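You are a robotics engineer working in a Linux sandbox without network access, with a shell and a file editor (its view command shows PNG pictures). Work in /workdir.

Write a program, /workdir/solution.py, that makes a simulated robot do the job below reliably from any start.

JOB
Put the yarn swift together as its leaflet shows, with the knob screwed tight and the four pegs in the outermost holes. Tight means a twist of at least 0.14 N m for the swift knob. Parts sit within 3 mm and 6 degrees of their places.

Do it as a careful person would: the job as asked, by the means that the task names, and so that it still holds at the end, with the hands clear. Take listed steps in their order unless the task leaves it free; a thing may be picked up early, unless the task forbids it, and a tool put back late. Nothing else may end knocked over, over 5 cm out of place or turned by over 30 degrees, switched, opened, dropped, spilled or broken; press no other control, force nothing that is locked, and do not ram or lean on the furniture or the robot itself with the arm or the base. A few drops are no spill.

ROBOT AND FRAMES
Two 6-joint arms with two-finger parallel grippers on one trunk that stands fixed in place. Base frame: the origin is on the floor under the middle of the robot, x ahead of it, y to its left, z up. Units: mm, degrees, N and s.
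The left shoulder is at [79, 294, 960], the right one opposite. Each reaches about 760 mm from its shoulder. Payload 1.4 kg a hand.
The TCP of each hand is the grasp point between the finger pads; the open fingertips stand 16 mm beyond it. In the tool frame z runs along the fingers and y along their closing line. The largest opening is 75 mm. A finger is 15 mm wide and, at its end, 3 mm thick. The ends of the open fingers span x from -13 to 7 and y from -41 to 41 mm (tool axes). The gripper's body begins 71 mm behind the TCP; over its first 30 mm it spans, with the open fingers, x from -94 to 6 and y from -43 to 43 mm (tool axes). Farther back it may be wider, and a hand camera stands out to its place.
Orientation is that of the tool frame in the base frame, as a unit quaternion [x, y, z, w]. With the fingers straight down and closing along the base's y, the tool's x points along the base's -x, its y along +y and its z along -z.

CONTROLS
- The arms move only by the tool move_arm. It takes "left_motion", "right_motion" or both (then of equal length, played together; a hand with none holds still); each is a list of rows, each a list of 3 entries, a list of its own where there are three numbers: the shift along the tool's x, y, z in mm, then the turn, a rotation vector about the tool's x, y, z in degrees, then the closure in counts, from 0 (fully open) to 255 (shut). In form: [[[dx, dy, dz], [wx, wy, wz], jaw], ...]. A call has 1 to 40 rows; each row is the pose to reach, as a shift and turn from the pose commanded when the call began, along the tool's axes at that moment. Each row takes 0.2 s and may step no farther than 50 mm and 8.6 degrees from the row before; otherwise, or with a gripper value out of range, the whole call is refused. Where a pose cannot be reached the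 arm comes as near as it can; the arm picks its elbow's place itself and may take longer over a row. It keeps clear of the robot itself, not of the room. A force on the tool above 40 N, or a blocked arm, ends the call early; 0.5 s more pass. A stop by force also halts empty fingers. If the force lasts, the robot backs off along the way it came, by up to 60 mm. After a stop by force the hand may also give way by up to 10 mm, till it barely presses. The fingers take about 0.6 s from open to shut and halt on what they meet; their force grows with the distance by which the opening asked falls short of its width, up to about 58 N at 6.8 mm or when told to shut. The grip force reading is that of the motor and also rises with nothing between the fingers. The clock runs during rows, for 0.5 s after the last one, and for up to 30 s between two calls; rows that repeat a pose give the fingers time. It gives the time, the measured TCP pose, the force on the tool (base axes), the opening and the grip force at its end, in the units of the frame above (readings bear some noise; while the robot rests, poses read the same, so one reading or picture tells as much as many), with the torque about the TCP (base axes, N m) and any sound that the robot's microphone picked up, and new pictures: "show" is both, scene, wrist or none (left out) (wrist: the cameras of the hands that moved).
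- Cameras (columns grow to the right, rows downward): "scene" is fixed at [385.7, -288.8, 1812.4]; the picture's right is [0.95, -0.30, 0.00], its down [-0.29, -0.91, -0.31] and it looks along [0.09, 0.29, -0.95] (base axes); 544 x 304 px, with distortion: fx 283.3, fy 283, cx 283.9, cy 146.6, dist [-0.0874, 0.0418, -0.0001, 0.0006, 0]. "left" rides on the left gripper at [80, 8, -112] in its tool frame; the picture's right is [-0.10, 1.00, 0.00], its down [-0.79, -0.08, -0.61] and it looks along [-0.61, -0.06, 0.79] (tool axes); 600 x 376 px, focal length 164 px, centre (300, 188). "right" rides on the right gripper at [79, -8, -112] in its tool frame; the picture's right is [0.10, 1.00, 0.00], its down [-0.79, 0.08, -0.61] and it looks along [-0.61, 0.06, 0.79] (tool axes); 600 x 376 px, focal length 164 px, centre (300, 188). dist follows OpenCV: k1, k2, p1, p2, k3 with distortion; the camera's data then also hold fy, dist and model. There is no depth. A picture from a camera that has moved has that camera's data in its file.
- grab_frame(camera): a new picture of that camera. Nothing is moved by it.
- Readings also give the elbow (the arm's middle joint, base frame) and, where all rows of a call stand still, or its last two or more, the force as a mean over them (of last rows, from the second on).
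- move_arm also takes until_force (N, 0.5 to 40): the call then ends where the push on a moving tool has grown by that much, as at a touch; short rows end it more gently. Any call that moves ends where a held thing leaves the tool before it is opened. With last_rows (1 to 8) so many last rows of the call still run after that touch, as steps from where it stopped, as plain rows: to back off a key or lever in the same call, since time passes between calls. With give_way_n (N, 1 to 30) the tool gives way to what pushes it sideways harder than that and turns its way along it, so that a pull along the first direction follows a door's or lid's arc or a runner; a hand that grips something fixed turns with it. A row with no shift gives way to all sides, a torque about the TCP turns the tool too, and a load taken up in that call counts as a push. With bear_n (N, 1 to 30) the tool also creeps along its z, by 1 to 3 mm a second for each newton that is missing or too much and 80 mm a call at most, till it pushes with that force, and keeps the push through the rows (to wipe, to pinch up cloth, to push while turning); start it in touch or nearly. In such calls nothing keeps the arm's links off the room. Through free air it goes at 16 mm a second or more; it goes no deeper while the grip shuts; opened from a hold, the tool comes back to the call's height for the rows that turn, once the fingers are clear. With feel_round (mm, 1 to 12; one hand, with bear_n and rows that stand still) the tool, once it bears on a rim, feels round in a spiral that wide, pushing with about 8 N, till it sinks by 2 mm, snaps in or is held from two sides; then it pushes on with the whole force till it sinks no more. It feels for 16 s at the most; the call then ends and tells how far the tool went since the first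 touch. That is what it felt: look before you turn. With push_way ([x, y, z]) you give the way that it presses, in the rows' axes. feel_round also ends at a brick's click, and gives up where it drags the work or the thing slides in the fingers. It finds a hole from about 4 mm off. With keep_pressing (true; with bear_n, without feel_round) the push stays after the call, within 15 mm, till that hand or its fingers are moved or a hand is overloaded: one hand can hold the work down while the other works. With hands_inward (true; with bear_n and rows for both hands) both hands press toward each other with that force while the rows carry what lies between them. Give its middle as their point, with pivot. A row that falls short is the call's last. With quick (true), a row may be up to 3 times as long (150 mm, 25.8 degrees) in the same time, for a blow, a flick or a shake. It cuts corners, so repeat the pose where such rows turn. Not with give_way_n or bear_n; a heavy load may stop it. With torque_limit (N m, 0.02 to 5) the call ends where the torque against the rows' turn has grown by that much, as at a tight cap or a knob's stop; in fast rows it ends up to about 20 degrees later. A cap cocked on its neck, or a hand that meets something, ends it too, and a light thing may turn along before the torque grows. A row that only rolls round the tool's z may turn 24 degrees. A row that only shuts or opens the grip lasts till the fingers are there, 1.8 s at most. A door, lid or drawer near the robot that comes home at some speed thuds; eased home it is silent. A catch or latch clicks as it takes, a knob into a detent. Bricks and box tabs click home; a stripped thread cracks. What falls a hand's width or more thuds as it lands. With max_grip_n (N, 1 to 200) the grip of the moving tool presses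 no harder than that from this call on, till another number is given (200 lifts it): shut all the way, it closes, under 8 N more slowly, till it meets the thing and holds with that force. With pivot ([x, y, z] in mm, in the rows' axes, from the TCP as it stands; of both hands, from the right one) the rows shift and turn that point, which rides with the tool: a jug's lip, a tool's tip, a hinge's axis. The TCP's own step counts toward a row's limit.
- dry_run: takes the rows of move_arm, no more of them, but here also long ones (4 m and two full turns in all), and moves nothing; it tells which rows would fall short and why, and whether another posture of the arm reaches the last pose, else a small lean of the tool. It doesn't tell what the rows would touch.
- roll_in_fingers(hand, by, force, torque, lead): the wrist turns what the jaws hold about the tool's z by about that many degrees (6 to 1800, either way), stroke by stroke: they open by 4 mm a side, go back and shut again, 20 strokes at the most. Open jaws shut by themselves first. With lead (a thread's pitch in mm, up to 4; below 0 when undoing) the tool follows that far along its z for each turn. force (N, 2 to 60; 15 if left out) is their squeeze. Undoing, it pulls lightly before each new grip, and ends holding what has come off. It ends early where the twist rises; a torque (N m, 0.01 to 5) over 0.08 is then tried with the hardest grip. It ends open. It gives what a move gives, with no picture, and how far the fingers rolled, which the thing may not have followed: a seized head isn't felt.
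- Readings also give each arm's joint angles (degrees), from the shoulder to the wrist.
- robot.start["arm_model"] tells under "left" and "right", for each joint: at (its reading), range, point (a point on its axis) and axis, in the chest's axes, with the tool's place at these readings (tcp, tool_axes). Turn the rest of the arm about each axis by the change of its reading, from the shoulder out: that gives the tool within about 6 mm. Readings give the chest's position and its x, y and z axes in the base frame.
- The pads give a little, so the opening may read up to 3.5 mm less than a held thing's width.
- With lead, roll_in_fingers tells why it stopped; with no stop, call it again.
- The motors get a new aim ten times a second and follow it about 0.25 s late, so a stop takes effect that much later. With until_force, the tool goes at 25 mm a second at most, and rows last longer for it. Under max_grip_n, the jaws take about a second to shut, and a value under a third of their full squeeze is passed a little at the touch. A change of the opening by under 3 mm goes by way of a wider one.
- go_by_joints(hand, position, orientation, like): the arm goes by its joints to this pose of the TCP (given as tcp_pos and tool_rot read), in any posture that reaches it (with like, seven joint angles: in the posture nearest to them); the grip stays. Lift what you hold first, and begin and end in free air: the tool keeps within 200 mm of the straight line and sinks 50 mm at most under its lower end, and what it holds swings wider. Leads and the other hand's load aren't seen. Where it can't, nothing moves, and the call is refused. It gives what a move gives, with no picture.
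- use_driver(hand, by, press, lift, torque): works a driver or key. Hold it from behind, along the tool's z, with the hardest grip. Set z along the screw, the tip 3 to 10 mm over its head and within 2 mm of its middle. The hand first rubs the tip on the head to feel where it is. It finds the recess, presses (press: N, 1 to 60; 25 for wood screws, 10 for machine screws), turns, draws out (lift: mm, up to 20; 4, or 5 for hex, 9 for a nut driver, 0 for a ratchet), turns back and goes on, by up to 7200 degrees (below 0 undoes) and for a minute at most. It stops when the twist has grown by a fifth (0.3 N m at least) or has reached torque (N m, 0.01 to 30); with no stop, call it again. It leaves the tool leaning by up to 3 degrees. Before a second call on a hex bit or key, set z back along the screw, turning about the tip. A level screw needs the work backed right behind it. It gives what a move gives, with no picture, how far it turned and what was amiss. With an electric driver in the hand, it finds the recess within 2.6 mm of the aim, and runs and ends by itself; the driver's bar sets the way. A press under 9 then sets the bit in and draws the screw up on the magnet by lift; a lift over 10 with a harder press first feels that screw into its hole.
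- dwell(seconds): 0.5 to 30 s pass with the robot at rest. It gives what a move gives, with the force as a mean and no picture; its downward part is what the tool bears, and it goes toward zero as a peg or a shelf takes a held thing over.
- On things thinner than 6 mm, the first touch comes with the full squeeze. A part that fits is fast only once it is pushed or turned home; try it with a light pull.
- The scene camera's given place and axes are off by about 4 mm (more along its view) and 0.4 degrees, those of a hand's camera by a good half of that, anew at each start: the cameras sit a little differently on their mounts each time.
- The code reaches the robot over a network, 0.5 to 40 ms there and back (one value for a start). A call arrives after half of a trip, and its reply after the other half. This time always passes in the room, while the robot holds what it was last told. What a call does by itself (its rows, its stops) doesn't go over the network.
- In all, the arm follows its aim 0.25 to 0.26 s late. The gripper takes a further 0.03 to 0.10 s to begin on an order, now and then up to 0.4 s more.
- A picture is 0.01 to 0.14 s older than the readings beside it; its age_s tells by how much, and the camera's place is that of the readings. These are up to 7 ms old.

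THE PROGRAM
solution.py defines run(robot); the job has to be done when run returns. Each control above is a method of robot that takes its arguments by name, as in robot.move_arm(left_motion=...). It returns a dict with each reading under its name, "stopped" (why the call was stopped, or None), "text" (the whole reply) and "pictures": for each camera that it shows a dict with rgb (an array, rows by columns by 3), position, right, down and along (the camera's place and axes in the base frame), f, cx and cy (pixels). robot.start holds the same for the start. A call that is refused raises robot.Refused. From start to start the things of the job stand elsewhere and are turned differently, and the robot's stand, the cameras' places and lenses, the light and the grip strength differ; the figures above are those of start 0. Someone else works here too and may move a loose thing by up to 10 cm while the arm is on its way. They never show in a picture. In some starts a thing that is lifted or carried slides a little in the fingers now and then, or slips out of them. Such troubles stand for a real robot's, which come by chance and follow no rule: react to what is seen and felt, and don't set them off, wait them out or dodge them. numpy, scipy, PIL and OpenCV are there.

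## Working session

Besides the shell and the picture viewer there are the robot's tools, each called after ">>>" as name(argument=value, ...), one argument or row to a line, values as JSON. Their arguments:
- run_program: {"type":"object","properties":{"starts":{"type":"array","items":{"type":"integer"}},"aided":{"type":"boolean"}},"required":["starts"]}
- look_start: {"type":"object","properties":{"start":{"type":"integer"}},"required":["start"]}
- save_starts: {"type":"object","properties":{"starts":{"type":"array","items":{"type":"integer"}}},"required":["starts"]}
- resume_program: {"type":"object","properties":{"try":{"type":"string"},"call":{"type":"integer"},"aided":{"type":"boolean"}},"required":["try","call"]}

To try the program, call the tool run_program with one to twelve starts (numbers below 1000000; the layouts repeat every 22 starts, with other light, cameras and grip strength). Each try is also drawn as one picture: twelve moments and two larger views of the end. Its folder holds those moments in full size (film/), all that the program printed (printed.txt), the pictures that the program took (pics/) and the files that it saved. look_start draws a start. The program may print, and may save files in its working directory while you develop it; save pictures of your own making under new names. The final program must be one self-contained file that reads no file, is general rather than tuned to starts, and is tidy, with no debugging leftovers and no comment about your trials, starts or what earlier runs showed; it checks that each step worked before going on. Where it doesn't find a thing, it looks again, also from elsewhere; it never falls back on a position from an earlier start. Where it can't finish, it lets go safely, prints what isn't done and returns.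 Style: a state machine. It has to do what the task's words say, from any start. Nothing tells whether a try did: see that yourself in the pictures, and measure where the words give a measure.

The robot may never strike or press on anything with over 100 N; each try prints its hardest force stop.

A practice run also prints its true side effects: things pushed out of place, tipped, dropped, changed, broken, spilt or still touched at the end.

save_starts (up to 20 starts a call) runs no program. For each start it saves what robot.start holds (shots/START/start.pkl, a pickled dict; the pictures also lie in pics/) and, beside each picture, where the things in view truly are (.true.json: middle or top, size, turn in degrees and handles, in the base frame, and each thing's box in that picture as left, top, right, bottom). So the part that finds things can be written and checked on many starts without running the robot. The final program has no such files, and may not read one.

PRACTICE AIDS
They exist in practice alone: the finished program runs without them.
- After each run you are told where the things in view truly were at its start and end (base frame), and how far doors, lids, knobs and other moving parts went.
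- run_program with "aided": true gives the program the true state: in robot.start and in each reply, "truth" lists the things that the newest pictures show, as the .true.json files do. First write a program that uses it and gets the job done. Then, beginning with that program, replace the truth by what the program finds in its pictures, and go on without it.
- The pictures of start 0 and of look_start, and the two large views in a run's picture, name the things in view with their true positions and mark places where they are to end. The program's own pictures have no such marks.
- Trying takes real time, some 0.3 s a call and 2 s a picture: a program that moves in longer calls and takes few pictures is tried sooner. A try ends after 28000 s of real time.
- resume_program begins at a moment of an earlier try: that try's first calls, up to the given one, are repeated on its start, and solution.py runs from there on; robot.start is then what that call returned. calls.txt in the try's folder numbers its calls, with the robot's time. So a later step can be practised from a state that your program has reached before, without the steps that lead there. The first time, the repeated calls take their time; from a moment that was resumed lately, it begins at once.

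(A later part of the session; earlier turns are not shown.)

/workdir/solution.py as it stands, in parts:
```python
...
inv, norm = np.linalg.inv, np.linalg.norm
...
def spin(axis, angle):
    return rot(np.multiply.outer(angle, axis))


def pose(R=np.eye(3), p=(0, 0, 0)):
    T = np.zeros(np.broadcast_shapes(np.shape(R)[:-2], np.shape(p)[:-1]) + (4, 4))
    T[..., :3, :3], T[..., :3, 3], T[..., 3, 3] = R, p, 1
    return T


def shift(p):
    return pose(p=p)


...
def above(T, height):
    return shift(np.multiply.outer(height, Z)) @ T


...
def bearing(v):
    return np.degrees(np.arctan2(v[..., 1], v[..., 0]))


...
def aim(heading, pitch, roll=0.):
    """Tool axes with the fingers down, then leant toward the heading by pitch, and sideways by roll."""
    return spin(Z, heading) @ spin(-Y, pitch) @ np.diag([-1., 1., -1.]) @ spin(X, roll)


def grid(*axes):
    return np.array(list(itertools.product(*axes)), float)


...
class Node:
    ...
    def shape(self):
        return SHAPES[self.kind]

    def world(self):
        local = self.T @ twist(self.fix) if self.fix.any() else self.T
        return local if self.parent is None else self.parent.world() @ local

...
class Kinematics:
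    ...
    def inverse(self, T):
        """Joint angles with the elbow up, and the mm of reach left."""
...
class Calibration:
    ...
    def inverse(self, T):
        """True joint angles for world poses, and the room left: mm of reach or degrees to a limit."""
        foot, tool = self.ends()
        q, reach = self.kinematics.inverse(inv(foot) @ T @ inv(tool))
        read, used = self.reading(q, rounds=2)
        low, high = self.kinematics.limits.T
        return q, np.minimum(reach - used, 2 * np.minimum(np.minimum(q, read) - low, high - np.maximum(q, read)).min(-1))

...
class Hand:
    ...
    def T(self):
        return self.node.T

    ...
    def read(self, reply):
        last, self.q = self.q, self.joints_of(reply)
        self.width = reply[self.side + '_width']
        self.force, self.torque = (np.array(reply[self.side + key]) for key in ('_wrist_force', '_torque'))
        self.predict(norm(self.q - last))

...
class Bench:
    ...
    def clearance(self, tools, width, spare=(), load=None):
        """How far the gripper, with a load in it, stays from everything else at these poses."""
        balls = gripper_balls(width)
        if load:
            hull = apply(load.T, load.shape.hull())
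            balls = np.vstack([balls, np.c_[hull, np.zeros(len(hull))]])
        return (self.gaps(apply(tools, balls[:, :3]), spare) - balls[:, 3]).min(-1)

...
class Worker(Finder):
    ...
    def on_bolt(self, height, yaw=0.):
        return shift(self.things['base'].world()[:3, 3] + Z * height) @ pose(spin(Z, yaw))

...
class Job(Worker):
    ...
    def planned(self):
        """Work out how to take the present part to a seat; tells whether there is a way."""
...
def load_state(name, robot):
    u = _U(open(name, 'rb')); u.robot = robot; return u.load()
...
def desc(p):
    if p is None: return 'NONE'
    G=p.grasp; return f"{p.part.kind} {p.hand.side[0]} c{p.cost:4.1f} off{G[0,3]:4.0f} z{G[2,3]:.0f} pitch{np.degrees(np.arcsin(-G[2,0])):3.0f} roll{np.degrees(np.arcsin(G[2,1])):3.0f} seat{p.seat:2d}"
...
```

```bash
cd /workdir && sed -n '/fetch foot/,$p' runs/033_start2/log.txt | cut -c1-210
```

```text
== 13 t28.3 fetch foot
  13   planned foot r c 1.2 off  37 z19 pitch 20 roll  0 seat 1
  15 r pick      0.82 [ 487. -339.  816.] F[-0.  0.  1.] w52.0 foot 0.73/94 [ 483.3 -302.8  759. ] y-89.9 t0.0 TRUE d[11.3 -5.8  0. ] y-90 t0
  17 r pick      0.82 [ 484. -339.  793.] F[0. 1. 1.] w52.0 foot 0.67/93 [ 483.3 -302.7  759. ] y-89.9 t0.0 TRUE d[11.3 -5.7  0. ] y-90 t0
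  19 r pick      0.77 [ 483. -339.  767.] F[-2.  1.  2.] w52.0 foot 0.53/80 [ 483.3 -302.6  759. ] y-89.9 t0.0 TRUE d[11.3 -5.6  0. ] y-90 t0
  21 r pick      0.86 [ 484. -339.  767.] F[-2.  0.  1.] w35.6 foot 0.73/61 [ 483.2 -302.6  759. ] y-89.8 t0.0 TRUE d[11.2 -5.6  0. ] y-90 t0
== 21 t53.4 insert foot
  24 r hover     0.92 [506. -57. 869.] F[-0. -0. -0.] w35.6 foot 0.82/49 [531.7 -30.7 861.3] y-134.7 t0.2 TRUE d[10.7 -4.7  0.3] y-135 t1 miss[-0.2 -0.1  0.3][ -1.7  -0.4 102.3]
  26 r hover     0.92 [506. -57. 858.] F[-2.  0. -0.] w35.6 foot 0.84/48 [531.7 -30.6 850.8] y-135.0 t0.1 TRUE d[10.7 -4.6  0.8] y-135 t0 miss[-0.1 -0.1  0.1][-1.7 -0.3 91.8]
  28 r hover     0.88 [505. -57. 851.] F[-6. -2. -1.] w35.6 foot 0.82/48 [530.8 -31.2 843.7] y-135.0 t0.4 TRUE d[10.8 -4.2  0.7] y-135 t1 miss[-0.4  0.1  0.1][-1.9 -1.5 84.7]
  30 r hover     0.87 [507. -57. 852.] F[-4. -2. -1.] w35.6 foot 0.79/48 [532.7 -31.1 844.3] y-135.1 t0.2 TRUE d[10.7 -4.1  0.3] y-135 t0 miss[-0.2  0.   0.1][-0.6  0.1 85.3]
  33 r hover     0.77 [507. -58. 783.] F[-0. -1.  0.] w35.6 foot 0.73/56 [532.9 -32.1 775.6] y-135.1 t0.1 TRUE d[10.9 -4.1 -0.4] y-135 t0 miss[-0.1  0.1  0.1][ 0.3 -0.5 16.6]
  35 r bed       0.81 [508. -58. 776.] F[-1. -0.  6.] w35.6 foot 0.71/57 [533.8 -32.2 768.5] y-135.1 t0.2 TRUE d[10.8 -4.2 -0.5] y-135 t0 miss[ 0.2 -0.   0.1][0.9 0.2 9.5]
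  37 r bed       0.82 [508. -58. 776.] F[1. 0. 6.] w35.6 foot 0.71/57 [533.7 -31.7 768.4] y-135.2 t0.6 TRUE d[10.7 -4.7 -0.6] y-135 t1 miss[ 0.  -0.6  0.1][0.6 0.3 9.4]
  39 r bed       0.83 [508. -58. 776.] F[-1.  1.  4.] w35.6 foot 0.77/58 [534.  -31.6 768.4] y-135.1 t0.8 TRUE d[11.  -4.6 -0.6] y-135 t1 miss[ 0.1 -0.7  0.1][0.9 0.4 9.4]
== 41 t88.4 verify foot
  42 r verify    0.81 [505. -60. 805.] F[-1.  0. -1.] w47.6 foot 0.63/71 [532.9 -31.9 765.9] y-134.8 t2.1 TRUE d[ 9.9 -4.9 -1.1] y-135 t7
!! 42 foot/verify: the foot does not sit right []
== 42 t88.4 recover foot
== 44 t92.6 fetch foot
  44   planned foot r c 1.1 off  38 z19 pitch 30 roll  0 seat 1
  46 r pick      0.80 [506. -59. 825.] F[ 2.  1. -1.] w51.6 foot 0.56/71 [533.1 -32.  766.1] y-134.8 t2.6 TRUE d[10.1 -5.  -0.9] y-135 t7
  48 r pick      0.78 [507. -60. 802.] F[-1. -1.  2.] w51.6 foot 0.59/69 [533.2 -31.9 766.2] y-134.9 t2.9 TRUE d[10.2 -4.9 -0.8] y-135 t7
  50 r pick      0.74 [507. -58. 778.] F[1. 0. 3.] w51.6 foot 0.44/61 [533.4 -31.8 766.1] y-134.9 t2.9 TRUE d[10.4 -4.8 -0.9] y-135 t7
  51 r pick      0.76 [507. -58. 778.] F[1. 0. 3.] w51.6 foot 0.45/61 [533.5 -31.8 766.1] y-134.9 t2.9 TRUE d[10.5 -4.8 -0.9] y-135 t7
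!! 51 foot/fetch: the foot is not where it was ['pick', 'sight']
== 51 t100.8 recover foot
  55 r overlook  0.92 [ 460. -309.  975.] F[ 1.  1. -1.] w74.6
  57 r overlook  0.89 [ 494. -214.  946.] F[3. 1. 0.] w74.6
  58   find base False 
  60 r overlook  0.92 [ 422. -223.  991.] F[3. 0. 1.] w74.6
  61   find base False 
  63 r overlook  0.93 [ 422. -285.  950.] F[-4. -0. -2.] w74.6
  64   find base False 
  67 l overlook  0.95 [445. 272. 968.] F[-6.  1. -2.] w75.0
  68   find base True [534. -31. 749.] y-45 t0
== 68 t134.8 fetch foot
  68   planned foot r c 1.0 off  38 z19 pitch 30 roll  0 seat 1
  71 r pick      0.82 [509. -60. 823.] F[-3. -2. -0.] w51.6 foot 0.56/73 [533.6 -31.8 766.2] y-134.9 t3.2 TRUE d[10.6 -4.8 -0.8] y-135 t7
  73 r pick      0.80 [506. -58. 802.] F[-1. -1.  1.] w51.6 foot 0.61/68 [533.6 -31.8 766.2] y-135.0 t3.4 TRUE d[10.6 -4.8 -0.8] y-135 t7
  75 r pick      0.76 [506. -59. 776.] F[-2. -1.  1.] w51.6 foot 0.51/59 [533.7 -31.7 766.2] y-135.0 t3.4 TRUE d[10.7 -4.7 -0.8] y-135 t7
  77 r pick      0.77 [505. -59. 776.] F[-2. -2.  1.] w35.8 foot 0.55/55 [533.  -31.7 766.2] y-135.3 t3.5 TRUE d[10.  -4.7 -0.8] y-136 t5
== 77 t154.6 insert foot
  79 r bed       0.80 [506. -59. 769.] F[-2. -2.  2.] w35.6 foot 0.72/54 [533.1 -31.5 761.9] y-135.1 t1.0 TRUE d[10.1 -4.5  0.9] y-136 t3 miss[ 0.7 -0.7  0.3][-0.  -0.8  2.9]
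== 81 t160.9 verify foot
  82 r verify    0.84 [506. -58. 805.] F[-0. -0. -2.] w47.6 foot 0.74/72 [534.4 -31.4 760.2] y-135.4 t1.3 TRUE d[11.4 -4.4  1.2] y-135 t0
== 82 t160.9 fetch spacer
  82   planned spacer r c 0.5 off  -3 z19 pitch 24 roll  0 seat 7
  84 r pick      0.88 [ 482. -489.  811.] F[ 3. -1.  0.] w51.6 spacer 1.00/41 [ 481.6 -491.9  751.9] y0.0 t0.0 TRUE d[11.6 -5.9  0.9] y75 t0
  86 r pick      0.91 [ 480. -491.  789.] F[0. 1. 1.] w51.6 spacer 0.99/41 [ 481.7 -492.   751.7] y0.0 t0.0 TRUE d[11.7 -6.   0.7] y75 t0
  88 r pick      0.94 [ 480. -491.  760.] F[0. 1. 2.] w51.6 spacer 0.93/42 [ 481.8 -492.   751.7] y0.0 t0.0 TRUE d[11.8 -6.   0.7] y75 t0
  90 r pick      0.94 [ 480. -491.  760.] F[-1.  1.  3.] w33.5 spacer 0.96/25 [ 481.9 -492.1  751.6] y-0.0 t0.0 TRUE d[11.9 -5.1  0.6] y76 t0
== 90 t172.9 insert spacer
  93 r hover     0.91 [531. -32. 872.] F[-2. -3. -2.] w33.5 spacer 0.64/26 [532.6 -30.4 860.8] y59.5 t0.2 TRUE d[10.6 -5.4  0.8] y137 t0 miss[ 0.1  0.2 -0.2][-1.3 -0.1 80.8]
  95 r hover     0.86 [531. -32. 862.] F[-2. -1.  0.] w33.5 spacer 0.85/26 [532.3 -31.2 850.8] y60.1 t0.0 TRUE d[10.3 -5.2  0.8] y137 t0 miss[-0.   0.   0.3][-0.9 -0.8 70.8]
  98 r bed       0.84 [532. -32. 791.] F[0. 0. 3.] w33.5 spacer 0.90/21 [533.3 -31.3 780.4] y59.9 t0.3 TRUE d[10.3 -5.3  0.4] y137 t0 miss[-0.2 -0.2  0.1][-0.1 -0.4  0.4]
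== 100 t193.7 verify spacer
 101 r verify    0.86 [532. -32. 824.] F[ 0.  0. -1.] w47.5 spacer 0.97/33 [533.5 -31.1 780.1] y59.6 t0.2 TRUE d[10.5 -5.1  0.1] y137 t0
== 101 t193.7 fetch lower
 101   planned lower r c11.4 off  67 z25 pitch 38 roll-15 seat15
 103 r pick      0.81 [646. -68. 816.] F[-4. -1.  0.] w45.2 lower 0.93/95 [647.5  -1.7 758. ] y-90.0 t0.0 TRUE d[10.5 -4.7  0. ] y-90 t0
 105 r pick      0.73 [644. -68. 789.] F[ 2.  1. -0.] w45.2 lower 0.81/98 [647.5  -1.7 758. ] y-90.0 t0.0 TRUE d[10.5 -4.7  0. ] y-90 t0
 107 r pick      0.70 [646. -68. 777.] F[1. 0. 1.] w45.2 lower 0.78/92 [647.5  -1.7 758. ] y-90.0 t0.0 TRUE d[10.5 -4.7  0. ] y-90 t0
 109 r pick      0.73 [645. -68. 776.] F[-3.  0.  0.] w45.2 lower 0.79/90 [647.5  -1.6 758. ] y-90.0 t0.0 TRUE d[10.5 -4.6  0. ] y-90 t0
 112 r pick      0.67 [645. -69. 776.] F[-5. -0.  2.] w30.4 lower 0.75/80 [647.8  -2.6 758. ] y-89.8 t0.0 TRUE d[ 9.8 -5.6 -1. ] y-90 t2
== 112 t209.9 insert lower
 115 r hover     0.85 [ 548. -100.  880.] F[ 0. -0. -1.] w30.2 lower 0.79/78 [534.5 -35.9 861.3] y-74.9 t7.5 TRUE d[10.5 -6.9  1.3] y-75 t4 miss[ 5.8 -4.8  0.1][ 4.4 -1.4 61.4]
 117 r hover     0.83 [549. -98. 866.] F[-1.  1. -2.] w30.2 lower 0.79/78 [533.8 -34.3 847.2] y-75.2 t1.2 TRUE d[10.8 -6.3  1.2] y-75 t4 miss[-0.9 -0.8 -0.3][ 2.3 -1.8 47.2]
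 119 r hover     0.81 [550. -98. 865.] F[-1.  0. -1.] w30.2 lower 0.74/78 [533.9 -34.1 845.6] y-75.0 t1.1 TRUE d[10.9 -6.1  0.6] y-75 t4 miss[-0.6 -1.  -0. ][ 2.3 -1.6 45.6]
 121 r hover     0.79 [550. -98. 859.] F[ 6.  1. -0.] w30.2 lower 0.76/77 [533.9 -34.  839.9] y-74.9 t1.0 TRUE d[10.9 -6.   0.9] y-75 t4 miss[-0.4 -0.9  0.1][ 2.2 -1.5 39.9]
 123 r hover     0.78 [549. -98. 858.] F[-3. -0. -2.] w30.2 lower 0.74/78 [532.7 -34.3 839.3] y-74.9 t1.1 TRUE d[10.7 -6.3  0.3] y-75 t4 miss[-0.7 -0.8  0.1][ 1.6 -2.6 39.3]
 127 r bed       0.74 [550. -97. 820.] F[-0. -0.  1.] w30.2 lower 0.75/77 [534.  -32.8 801.7] y-75.3 t0.8 TRUE d[10.  -5.8  0.7] y-75 t4 miss[-0.6 -0.5 -0.3][ 1.4 -0.6  1.7]
== 129 t237.6 verify lower
 130 r verify    0.77 [551. -95. 842.] F[ 1.  1. -2.] w41.1 lower 0.76/95 [532.9 -32.4 800.7] y-75.5 t1.2 TRUE d[10.9 -5.4  0.7] y-76 t0
== 130 t237.6 fetch upper
 130   planned NONE
== 130 t237.6 bring_in_reach upper
 130   planned NONE
 130   planned NONE
!! 130 upper/bring_in_reach: the upper is out of reach ['pull']
== 130 t237.6 recover upper
== 132 t242.1 fetch upper
 132   planned NONE
== 132 t242.1 bring_in_reach upper
 132   planned NONE
 132   planned NONE
!! 132 upper/bring_in_reach: the upper is out of reach ['pull']
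== 132 t242.1 recover upper
== 132 t242.1 fetch upper
 132   planned NONE
== 132 t242.1 bring_in_reach upper
 132   planned NONE
 132   planned NONE
!! 132 upper/bring_in_reach: the upper is out of reach ['pull']
== 132 t242.1 recover upper
== 132 t242.1 fetch upper
 132   planned NONE
== 132 t242.1 bring_in_reach upper
 132   planned NONE
 132   planned NONE
!! 132 upper/bring_in_reach: the upper is out of reach ['pull']
== 132 t242.1 recover upper
== 132 t242.1 fetch upper
 132   planned NONE
== 132 t242.1 bring_in_reach upper
 132   planned NONE
 132   planned NONE
!! 132 upper/bring_in_reach: the upper is out of reach ['pull']
== 132 t242.1 give_up upper
== 132 t242.1 withdraw upper
END ['upper', 'washer', 'knob', 'tightening', 'peg1', 'peg2', 'peg3', 'peg4', 'inspection'] {'foot': 2, 'upper': 7.5} real 439 cpu 61
```

View /workdir/runs/033_start1/film.png

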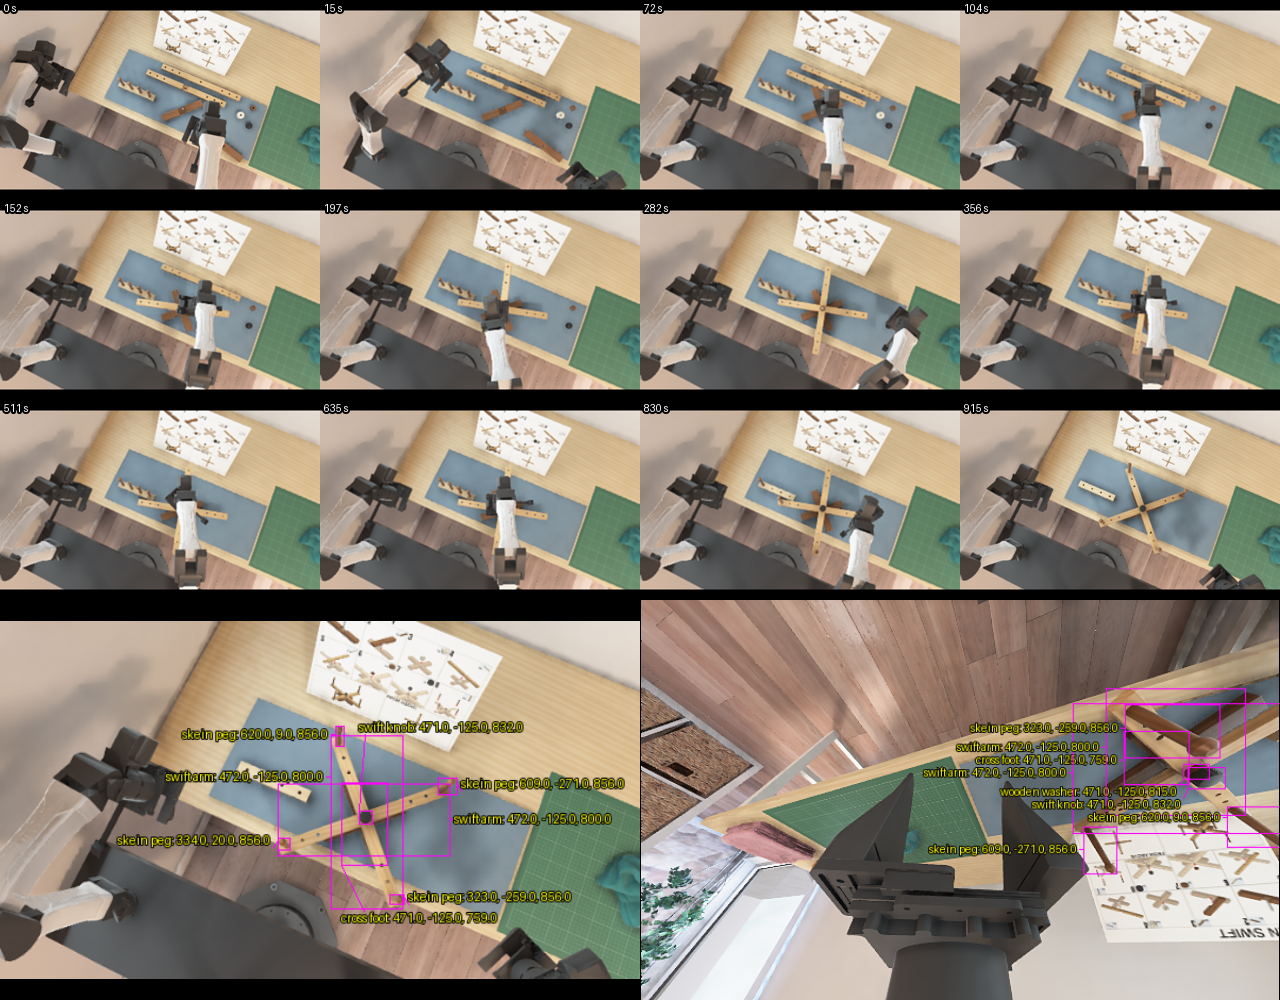

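```bash
cd /workdir && grep -E "^==|planned|^board|turn_arms|TEXT" runs/033_start1/log.txt | cut -c1-120 | paste -sd' ' | fold -w 4000; echo; awk '$1>=100 && $1<=135 || $1>=175 && $1<=250' runs/033_start1/log.txt | grep -v "tighten" | cut -c1-200
```

```text
== 0 t<function Rec.__getattr__.<locals>.call at 0x7f1947e91d00> begin survey board [ -3. -10.] -0.5  == 13 t27.9 fetch foot   13   planned foot r c 1.1 off  37 z19 pitch 20 roll  0 seat 1 == 21 t55.5 insert foot == 34 t82.9 verify foot == 35 t82.9 fetch spacer   35   planned spacer r c 0.3 off  -3 z19 pitch 24 roll  0 seat 6 == 45 t97.4 insert spacer == 55 t118.1 verify spacer == 56 t118.1 fetch lower   56   planned lower r c 1.8 off  24 z21 pitch 30 roll -3 seat15 == 66 t135.7 insert lower == 84 t167.8 verify lower == 85 t167.8 fetch upper   85   planned upper r c 8.4 off  38 z25 pitch 29 roll-15 seat 1 == 95 t185.8 insert upper == 116 t222.9 verify upper == 117 t222.9 recover upper == 119 t226.5 fetch upper  119   planned upper r c 0.8 off  37 z19 pitch 20 roll  0 seat 1 == 127 t235.6 insert upper == 131 t241.2 verify upper == 132 t241.2 fetch washer  132   planned washer r c 0.9 off  -4 z19 pitch 30 roll  0 seat 5 == 140 t255.9 insert washer == 151 t275.7 verify washer == 152 t275.7 fetch knob  152   planned knob r c 0.3 off  -3 z19 pitch 24 roll  0 seat 6 == 162 t289.4 insert knob == 203 t422.1 recover knob == 203 t422.1 insert knob == 219 t477.1 verify knob == 220 t477.1 screw_down tightening == 322 t711.3 fetch peg1  322   planned peg l c 0.2 off  -0 z90 pitch 35 roll  0 seat23 == 331 t728.9 insert peg1 == 343 t747.9 verify peg1 == 344 t747.9 fetch peg2  344   planned peg l c 0.3 off  -1 z90 pitch 35 roll  0 seat53 == 352 t760.6 insert peg2 == 370 t786.3 verify peg2 == 371 t786.3 fetch peg3  371   planned peg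 r c 0.6 off   1 z90 pitch 40 roll  0 seat18 == 383 t810.9 insert peg3 == 395 t833.2 verify peg3 == 396 t833.2 fetch peg4  396   planned peg r c 1.6 off   1 z90 pitch 50 roll  0 seat 3 == 406 t848.7 insert peg4 == 420 t871.7 verify peg4 == 421 t871.7 inspect inspection  423 r turn_arms 0.90 [ 492. -237.  856.] F[1. 0. 2.] w45.4 lower 0.92/82 [ 467.8 -134.2  800.6] y-77.0 t0.1 TRUE d[-2.2  425 r turn_arms 0.89 [ 492. -237.  833.] F[ 0. -0.  1.] w45.4 lower 0.97/79 [ 467.8 -134.3  800.6] y-77.0 t0.1 TRUE d[-  431 r turn_arms 0.83 [ 542. -212.  846.] F[ 0. -0. -2.] w41.4 lower 1.00/82 [ 468.5 -133.9  800.6] y-47.3 t0.2 TRUE d[-  431   turn_arms 31 skew 0.6 == 441 t910.0 withdraw inspection

 100 r hover     0.86 [ 428. -144.  862.] F[ 0.  1. -0.] w29.5 upper 0.60/65 [ 466.9 -133.9  850.1] y-166.0 t0.4 TRUE d[-2.1 -7.9  0.1] y-166 t172 miss[-0.7  0.1  0.1][-1.6 -2.8 49.7]
 102 r hover     0.86 [ 429. -145.  855.] F[-1.  0. -0.] w29.5 upper 0.64/67 [ 467.  -135.7  843.1] y-166.2 t0.8 TRUE d[-3.  -7.7  0.1] y-166 t172 miss[-1.3 -0.  -0.1][ 0.2 -3.1 42.7]
 104 r hover     0.85 [ 429. -147.  853.] F[ 2.  1. -1.] w29.5 upper 0.59/69 [ 466.9 -136.9  841.4] y-166.1 t0.6 TRUE d[-3.1 -7.9  0.4] y-166 t172 miss[-1.3 -0.3  0. ][ 1.3 -3.4 40.9]
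 106 r hover     0.86 [ 428. -147.  853.] F[ 2.  2. -2.] w29.5 upper 0.67/69 [ 466.8 -137.7  841.3] y-166.2 t0.5 TRUE d[-2.2 -7.7  0.3] y-166 t172 miss[-1.3 -0.4 -0. ][ 2.  -3.6 40.8]
 110 r hover     0.75 [ 437. -141.  839.] F[-3. -0.  6.] w29.5 upper 0.65/69 [ 476.3 -131.2  830.1] y-166.4 t3.2 TRUE d[-2.7 -8.2 -1.9] y-166 t172 miss[ 2.3  0.3 -0.7][-2.1  7.1 29.4]
 112 r hover     0.83 [ 431. -143.  830.] F[0. 1. 1.] w29.5 upper 0.69/73 [ 469.8 -133.3  818.2] y-165.8 t0.6 TRUE d[-2.2 -8.3  0.2] y-166 t173 miss[-0.4 -0.2  0.2][-1.6 -0.2 17.7]
 114 r bed       0.77 [ 433. -143.  814.] F[-0.  1.  4.] w29.5 upper 0.66/70 [ 472.  -133.   803.2] y-165.6 t1.1 TRUE d[-3.  -8.   0.2] y-166 t173 miss[ 0.1 -0.   0.3][-1.2  1.9  2.6]
 117 r verify    0.86 [ 436. -141.  847.] F[-0.  1. -2.] w41.8 upper 0.82/83 [ 472.  -133.8  804.1] y-166.0 t1.5 TRUE d[-3.  -8.8  1.1] y-166 t173
 119   planned upper r c 0.8 off  37 z19 pitch 20 roll  0 seat 1
 121 r pick      0.88 [ 436. -142.  857.] F[-2. -1.  0.] w45.7 upper 0.70/93 [ 471.9 -133.9  804.2] y-166.0 t1.5 TRUE d[-3.1 -8.9  1.2] y-166 t173
 123 r pick      0.87 [ 436. -143.  836.] F[0. 0. 2.] w45.7 upper 0.74/85 [ 471.7 -134.2  804.7] y-165.9 t1.8 TRUE d[-3.3 -9.2  1.7] y-166 t173
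 125 r pick      0.83 [ 436. -143.  814.] F[-1. -0.  1.] w45.7 upper 0.73/74 [ 471.9 -134.3  804.5] y-165.9 t1.7 TRUE d[-3.1 -9.3  1.5] y-166 t173
 127 r pick      0.84 [ 436. -144.  812.] F[0. 0. 3.] w29.5 upper 0.68/65 [ 471.6 -134.8  803.6] y-166.5 t2.8 TRUE d[-2.4 -9.8  3.6] y-76 t0
 129 r bed       0.85 [ 437. -143.  813.] F[-4. -2.  2.] w29.5 upper 0.68/66 [ 472.  -134.6  803.3] y-166.4 t1.8 TRUE d[-2.  -9.6  3.3] y-76 t0 miss[ 0.2  0.8 -0.2][-0.2  1.1  2.7]
 132 r verify    0.88 [ 438. -144.  844.] F[ 0. -1. -2.] w41.8 upper 0.71/87 [ 471.9 -134.6  803. ] y-166.2 t1.1 TRUE d[-2.1 -9.6  3. ] y-76 t0
 132   planned washer r c 0.9 off  -4 z19 pitch 30 roll  0 seat 5
 134 r pick      0.96 [ 624. -467.  812.] F[-0. -1.  1.] w43.6 washer 0.98/32 [ 625.9 -468.6  755. ] y0.0 t0.0 TRUE d[ -5.1 -11.6   0. ] y-116 t0
 175 r hover     0.88 [ 471. -133.  856.] F[ 0. -0. -2.] w31.0 knob 0.92/19 [ 474.1 -132.3  846.4] y26.9 t1.0 TRUE d[ -1.9 -10.3  -0.6] y163 t0 miss[  1.   -0.4 -17.6][ 1.1  3.9 15.4]
 180 r hover     0.87 [ 473. -136.  860.] F[-1. -0.  0.] w31.0 knob 0.81/18 [ 471.5 -132.8  850.4] y126.9 t0.2 TRUE d[-3.5 -9.8  0.4] y-97 t1 miss[-0.2 -0.1 82.4][-0.4  1.6 19.4]
 182 r hover     0.86 [ 473. -136.  857.] F[0. 1. 0.] w31.0 knob 0.80/19 [ 472.1 -132.9  847.5] y127.2 t0.4 TRUE d[-3.9 -9.9 -0.5] y-97 t1 miss[ 0.2 -0.3 82.7][ 0.   2.2 16.5]
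 184 r hover     0.86 [ 472. -137.  854.] F[-1.  0.  1.] w31.0 knob 0.81/18 [ 470.4 -134.2  845. ] y127.0 t0.1 TRUE d[-3.6 -9.2  0. ] y-97 t1 miss[-0.1 -0.  82.5][-0.1 -0.  14. ]
 186   rub [ 0.4 -1.7  8.2] F[-3.6 -1.4  5.2]
 187   rub [ 0.5 -1.7  8.2] F[-3.9 -1.2  6.6]
 190 r catch_thread 0.88 [ 472. -134.  854.] F[-2. -2. -0.] w31.0 knob 0.87/18 [ 475.3 -132.7  845. ] y27.0 t1.4 TRUE d[ -1.7 -10.7  -1. ] y163 t0 miss[  1.3  -0.6 -17.5][ 2.3  4.6 14. ]
 192 r hover     0.89 [ 471. -134.  857.] F[-1. -2. -2.] w31.0 knob 0.86/16 [ 474.5 -132.8  847.9] y27.0 t0.7 TRUE d[-2.5 -9.8 -0.1] y163 t0 miss[  0.6  -0.3 -17.5][ 1.8  3.7 16.9]
 197 r hover     0.89 [ 471. -137.  860.] F[-4. -1. -1.] w31.0 knob 0.84/17 [ 470.  -133.8  850.7] y126.7 t0.0 TRUE d[-4.  -9.8 -0.3] y-98 t1 miss[ 0.   0.  82.2][-0.8 -0.2 19.7]
 199   rub [ 0.6 -1.3  8. ] F[-3.1 -0.2  5.8]
 200   rub [ 0.9 -1.1  8.2] F[-3.  -1.   6.1]
 203 r catch_thread 0.88 [ 473. -132.  855.] F[-2. -1.  1.] w31.0 knob 0.87/18 [ 475.9 -131.4  845.5] y26.9 t1.4 TRUE d[ -2.1 -10.4  -0.5] y163 t1 miss[  1.4  -0.3 -17.6][ 1.7  5.9 14.6]
 205 r hover     0.88 [ 471. -133.  857.] F[ 0.  1. -2.] w31.0 knob 0.90/18 [ 474.  -132.   847.3] y26.8 t0.8 TRUE d[ -2.  -10.   -0.7] y162 t0 miss[  0.8  -0.1 -17.7][ 0.8  3.9 16.3]
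 210 r hover     0.87 [ 472. -137.  860.] F[-1.  0. -0.] w31.0 knob 0.85/18 [ 470.2 -133.8  850.2] y126.8 t0.2 TRUE d[-3.8 -9.8  0.2] y-97 t0 miss[ 0.2  0.  82.3][-0.6 -0.1 19.2]
 212   rub [ 0.9 -0.6  7.9] F[-3.  -1.3  5.8]
 213   rub [ 0.4 -0.4  8. ] F[-3.4 -0.8  6.3]
 216 r catch_thread 0.88 [ 468. -135.  847.] F[-3. -3. -5.] w31.0 knob 0.74/19 [ 471.6 -133.9  837.7] y27.0 t0.1 TRUE d[-0.4 -8.9 -0.3] y163 t1 miss[ -0.    0.1 -17.5][0.6 1.1 6.7]
 220 r verify    0.86 [ 467. -135.  880.] F[ 2.  0. -2.] w41.8 knob 0.57/29 [ 470.3 -134.9  837. ] y27.1 t0.6 TRUE d[-0.7 -9.9 -1. ] y163 t0
 224   twist -0.02 F[-0.8 -0.9  0.5]
 225   twist 0.09 F[ 0.1 -0.1  0. ]
 226   twist 0.06 F[2.3 0.9 1. ]
 227   twist 0.09 F[-3.3 -2.3  0.9]
 228   twist 0.05 F[-4.3 -1.6  2.4]
 232   twist -0.03 F[ 3.3  1.2 -0.3]
 233   twist 0.05 F[3.2 1.8 3.5]
 234   twist 0.08 F[3.2 0.7 2. ]
 235   twist 0.04 F[-1.3 -1.2  2.1]
 236   twist 0.05 F[-4.1 -0.3  3.1]
 240   twist 0.0 F[-2.8 -2.8  0.9]
 241   twist 0.06 F[3.4 2.1 1.8]
 242   twist 0.02 F[2.4 0.6 2.4]
 243   twist 0.05 F[-7.4 -1.9  3.1]
 244   twist 0.07 F[-2.7 -0.4  3.4]
 248   twist -0.01 F[-0.6 -1.3  1.5]
 249   twist 0.03 F[3.7 1.8 3.2]
 250   twist 0.04 F[3.6 2.  2.8]
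```

```bash
cd /workdir && cat > dev/t30.py <<'E'
import os; os.chdir('/tmp/rp'); exec(open('/workdir/solution.py').read())
b=load_state('/workdir/runs/033_start2/state_132.pkl',None); th=b.things; part=th['upper']; T=part.world()
inward = T[:3, 1] * -np.sign(T[0, 1])
offset, heading, pitch, roll = grid(range(-200, 201, 40), range(-30, 31, 15), range(30, 66, 5), (-90, 0, 90,180)).T
R = aim(bearing(-inward) + heading, pitch) @ spin(Z, roll)
behind = part.shape.width / 2 + 5 + 15 * np.tan(np.radians(pitch + 8))
starts = pose(R, T[:3, 3] + np.outer(offset, T[:3, 0]) - np.outer(behind, inward) + Z * 3.5 - R @ (2, 0, 16))
print(T[:3,3],T[:3,0],th['board'].T[:3,3])
for hand in b.hands:
    room = np.minimum(hand.calibration.inverse(starts)[1], hand.calibration.inverse(above(starts, 22))[1])
    cl=b.clearance(starts,0)
    for o in range(-200,201,40):
        print(hand.side,o,[ (p,int(room[(offset==o)&(pitch==p)].max()), int(np.where(cl>-2.5,room,-99)[(offset==o)&(pitch==p)].max())) for p in range(30,66,5)])
# knob reach
for cx,cy in ((522,-127),(522,-77),(522,-27),(522,23),(522,73),(572,-27)):
    for hand in b.hands:
        p=np.array([cx-50+11,cy-5,749+72+12.]); hd=bearing(p-hand.kinematics.points[0])
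        print(cx,cy,hand.side,[int(hand.calibration.inverse(pose(aim(hd,pt),p))[1]) for pt in (0,4,8,12,16,20)],end=' ')
    print()
E
python dev/t30.py
```

```text
[708.69 -62.28 749.  ] [ 0. -1. -0.] [582.65 -32.4  749.  ]
left -200 [(30, -25, -26), (35, -8, -9), (40, 6, 5), (45, 18, 18), (50, 28, 28), (55, 34, -99), (60, 36, 0), (65, 30, -99)]
left -160 [(30, -35, -35), (35, -18, -18), (40, -3, -3), (45, 9, 9), (50, 18, 18), (55, 25, -99), (60, 26, -99), (65, 22, -99)]
left -120 [(30, -47, -47), (35, -30, -30), (40, -15, -15), (45, -2, -2), (50, 6, 6), (55, 13, -99), (60, 15, -99), (65, 10, -99)]
left -80 [(30, -60, -60), (35, -44, -44), (40, -29, -29), (45, -17, -17), (50, -7, -7), (55, -1, -99), (60, 0, -99), (65, -3, -99)]
left -40 [(30, -69, -77), (35, -61, -61), (40, -46, -46), (45, -33, -33), (50, -23, -23), (55, -16, -99), (60, -14, -99), (65, -18, -99)]
left 0 [(30, -84, -95), (35, -71, -78), (40, -63, -63), (45, -50, -50), (50, -39, -39), (55, -32, -99), (60, -30, -99), (65, -33, -99)]
left 40 [(30, -90, -99), (35, -92, -97), (40, -81, -81), (45, -68, -68), (50, -58, -58), (55, -51, -99), (60, -48, -99), (65, -51, -99)]
left 80 [(30, -111, -99), (35, -97, -99), (40, -89, -99), (45, -89, -89), (50, -78, -78), (55, -71, -99), (60, -68, -99), (65, -71, -99)]
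left 120 [(30, -125, -99), (35, -113, -99), (40, -110, -99), (45, -101, -99), (50, -94, -99), (55, -93, -99), (60, -90, -99), (65, -92, -99)]
left 160 [(30, -149, -99), (35, -134, -99), (40, -122, -99), (45, -112, -99), (50, -112, -99), (55, -113, -99), (60, -113, -99), (65, -116, -99)]
left 200 [(30, -175, -99), (35, -160, -99), (40, -148, -99), (45, -138, -99), (50, -131, -99), (55, -127, -99), (60, -128, -99), (65, -134, -99)]
right -200 [(30, -109, -99), (35, -95, -99), (40, -88, -98), (45, -86, -86), (50, -75, -75), (55, -68, -99), (60, -65, -99), (65, -68, -99)]
right -160 [(30, -90, -99), (35, -91, -93), (40, -77, -77), (45, -64, -64), (50, -54, -54), (55, -47, -99), (60, -44, -99), (65, -47, -99)]
right -120 [(30, -82, -91), (35, -69, -73), (40, -58, -58), (45, -45, -45), (50, -35, -35), (55, -28, -99), (60, -25, -99), (65, -29, -99)]
right -80 [(30, -68, -72), (35, -56, -56), (40, -41, -41), (45, -28, -28), (50, -18, -18), (55, -11, -99), (60, -9, -99), (65, -13, -99)]
right -40 [(30, -55, -55), (35, -39, -39), (40, -24, -24), (45, -12, -12), (50, -2, -2), (55, 3, -99), (60, 5, -99), (65, 1, -99)]
right 0 [(30, -40, -40), (35, -24, -24), (40, -9, -9), (45, 2, 2), (50, 12, 12), (55, 18, -99), (60, 20, -99), (65, 16, -99)]
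right 40 [(30, -28, -28), (35, -11, -11), (40, 3, 3), (45, 15, 15), (50, 25, 22), (55, 31, -99), (60, 33, -99), (65, 28, -99)]
right 80 [(30, -18, -19), (35, -1, -2), (40, 13, 13), (45, 25, 25), (50, 34, 28), (55, 36, -99), (60, 38, -99), (65, 38, -99)]
right 120 [(30, -10, -12), (35, 6, 4), (40, 21, 20), (45, 32, 32), (50, 39, 34), (55, 45, -99), (60, 47, -99), (65, 42, -99)]
right 160 [(30, -3, -8), (35, 11, 9), (40, 24, 24), (45, 37, 37), (50, 47, 39), (55, 49, -99), (60, 50, -99), (65, 50, -99)]
right 200 [(30, 0, -6), (35, 15, 15), (40, 30, 30), (45, 42, 42), (50, 45, 45), (55, 47, -99), (60, 48, 4), (65, 47, -99)]
522 -127 left [-115, -99, -82, -66, -49, -32] 522 -127 right [32, 48, 64, 80, 96, 110] 
522 -77 left [-81, -65, -48, -32, -15, 1] 522 -77 right [11, 27, 43, 59, 76, 93] 
522 -27 left [-50, -34, -17, -1, 15, 32] 522 -27 right [-13, 2, 18, 35, 51, 68] 
522 23 left [-21, -6, 10, 26, 43, 60] 522 23 right [-42, -26, -9, 6, 23, 40] 
522 73 left [2, 18, 34, 51, 67, 84] 522 73 right [-73, -57, -41, -24, -7, 9] 
572 -27 left [-89, -73, -57, -40, -23, -6] 572 -27 right [-55, -39, -22, -6, 10, 27] 
```

```bash
cd /workdir && cat > dev/t31.py <<'E'
import os; os.chdir('/tmp/rp'); exec(open('/workdir/solution.py').read())
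b=load_state('/workdir/runs/033_start2/state_132.pkl',None); th=b.things; part=th['upper']; T=part.world()
class R_: n=0
b.robot=R_
inward = T[:3, 1] * -np.sign(T[0, 1])
offset, heading, pitch, roll = grid(range(-40, 161, 20), range(-30, 31, 15), range(30, 56, 5), (-90, 0, 90,180)).T
R = aim(bearing(-inward) + heading, pitch) @ spin(Z, roll)
behind = part.shape.width / 2 + 5 + 15 * np.tan(np.radians(pitch + 8))
starts = pose(R, T[:3, 3] + np.outer(offset, T[:3, 0]) - np.outer(behind, inward) + Z * 3.5 - R @ (2, 0, 16))
hand=b.hands[1]
room = np.minimum(hand.calibration.inverse(starts)[1], hand.calibration.inverse(above(starts, 22))[1])
ok=np.flatnonzero((room>4)&(b.clearance(starts,0)>-2.5)); ds=np.arange(0,141,10)
L0=th['lower'].T
for yaw in (105,120,135,165,45,60,75):
    th['lower'].T=inv(th['base'].world())@b.on_bolt(42,yaw)
    cl=np.array([b.clearance(above(shift(inward*d)@starts[ok],3),0,[part]) for d in ds]); way=np.argmax(np.vstack([cl,-np.ones(len(ok))])<2,0)*10-10
    print(yaw,[(o,int(way[offset[ok]==o].max(initial=0)), *[int(v[ok][offset[ok]==o][way[offset[ok]==o].argmax()]) for v in (heading,pitch,roll)]) for o in (0,20,40,60,100) if (offset[ok]==o).any()])
    o=''
    for d in (40,60,80,100,120):
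        part.T=shift(inward*d)@T; b.planned(); o+=f' | {d} {desc(b.plan)[6:]}'
    print('   ',o); part.T=T
E
python dev/t31.py
```

```text
105 [(0, 50, 15, 50, 90), (20, 60, 15, 45, 90), (40, 60, 15, 45, -90), (60, 50, 15, 45, -90), (100, 40, 0, 45, -90)]
     | 40 r c13.2 off  51 z26 pitch 38 roll-18 seat 0 | 60 r c12.2 off  65 z27 pitch 19 roll-18 seat 0 | 80  | 100  | 120 
120 [(0, 20, 15, 50, 90), (20, 30, 30, 45, -90), (40, 20, 15, 45, -90), (60, 10, 15, 45, -90), (100, 0, 0, 45, -90)]
     | 40  | 60  | 80  | 100  | 120 
135 [(0, 0, 0, 50, 90), (20, 0, 0, 45, 90), (40, 0, 0, 45, 90), (60, 0, 0, 40, 90), (100, 0, 0, 40, 90)]
     | 40  | 60  | 80  | 100 r c15.3 off 105 z26 pitch 38 roll-18 seat 0 | 120 r c 6.1 off 104 z21 pitch 30 roll -3 seat 0
165 [(0, 0, 0, 50, 90), (20, 0, 0, 45, 90), (40, 70, 15, 50, 90), (60, 120, 15, 45, 90), (100, 140, 0, 40, 90)]
     | 40 r c13.2 off  51 z26 pitch 38 roll-18 seat 0 | 60 r c 9.7 off  67 z24 pitch 39 roll-12 seat 0 | 80 r c 7.3 off  84 z23 pitch 30 roll -9 seat 0 | 100 r c 4.3 off  66 z22 pitch 30 roll -6 seat 0 | 120 r c 3.2 off  66 z21 pitch 30 roll -3 seat 0
45 [(0, 50, 15, 50, 90), (20, 90, 0, 45, 90), (40, 90, 0, 45, 90), (60, 120, 15, 45, 90), (100, 140, 0, 40, 90)]
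     | 40 r c18.2 off  62 z26 pitch -0 roll 21 seat 1 | 60 r c14.4 off  62 z25 pitch -0 roll 18 seat 1 | 80 r c12.0 off  79 z25 pitch 10 roll 15 seat 1 | 100 r c 9.9 off  61 z24 pitch 10 roll 12 seat 1 | 120 r c 7.4 off  67 z20 pitch 40 roll  3 seat 0
60 [(0, 50, 15, 50, 90), (20, 90, 0, 45, 90), (40, 90, 0, 45, 90), (60, 120, 15, 45, 90), (100, 140, 0, 40, 90)]
     | 40  | 60 r c12.7 off  85 z24 pitch 39 roll-12 seat 0 | 80 r c 8.2 off  85 z23 pitch 39 roll -9 seat 0 | 100 r c 5.0 off  67 z20 pitch 40 roll -3 seat 0 | 120 r c 3.6 off  66 z21 pitch 30 roll -3 seat 0
75 [(0, 50, 15, 50, 90), (20, 90, 0, 45, 90), (40, 90, 0, 45, 90), (60, 110, 0, 40, 90), (100, 130, 15, 40, 90)]
     | 40 r c13.5 off  51 z26 pitch 38 roll-18 seat 0 | 60 r c 9.8 off  67 z24 pitch 39 roll-12 seat 0 | 80 r c 7.5 off  84 z23 pitch 30 roll -9 seat 0 | 100 r c 4.4 off  66 z22 pitch 30 roll -6 seat 0 | 120 r c 3.3 off  66 z21 pitch 30 roll -3 seat 0
```

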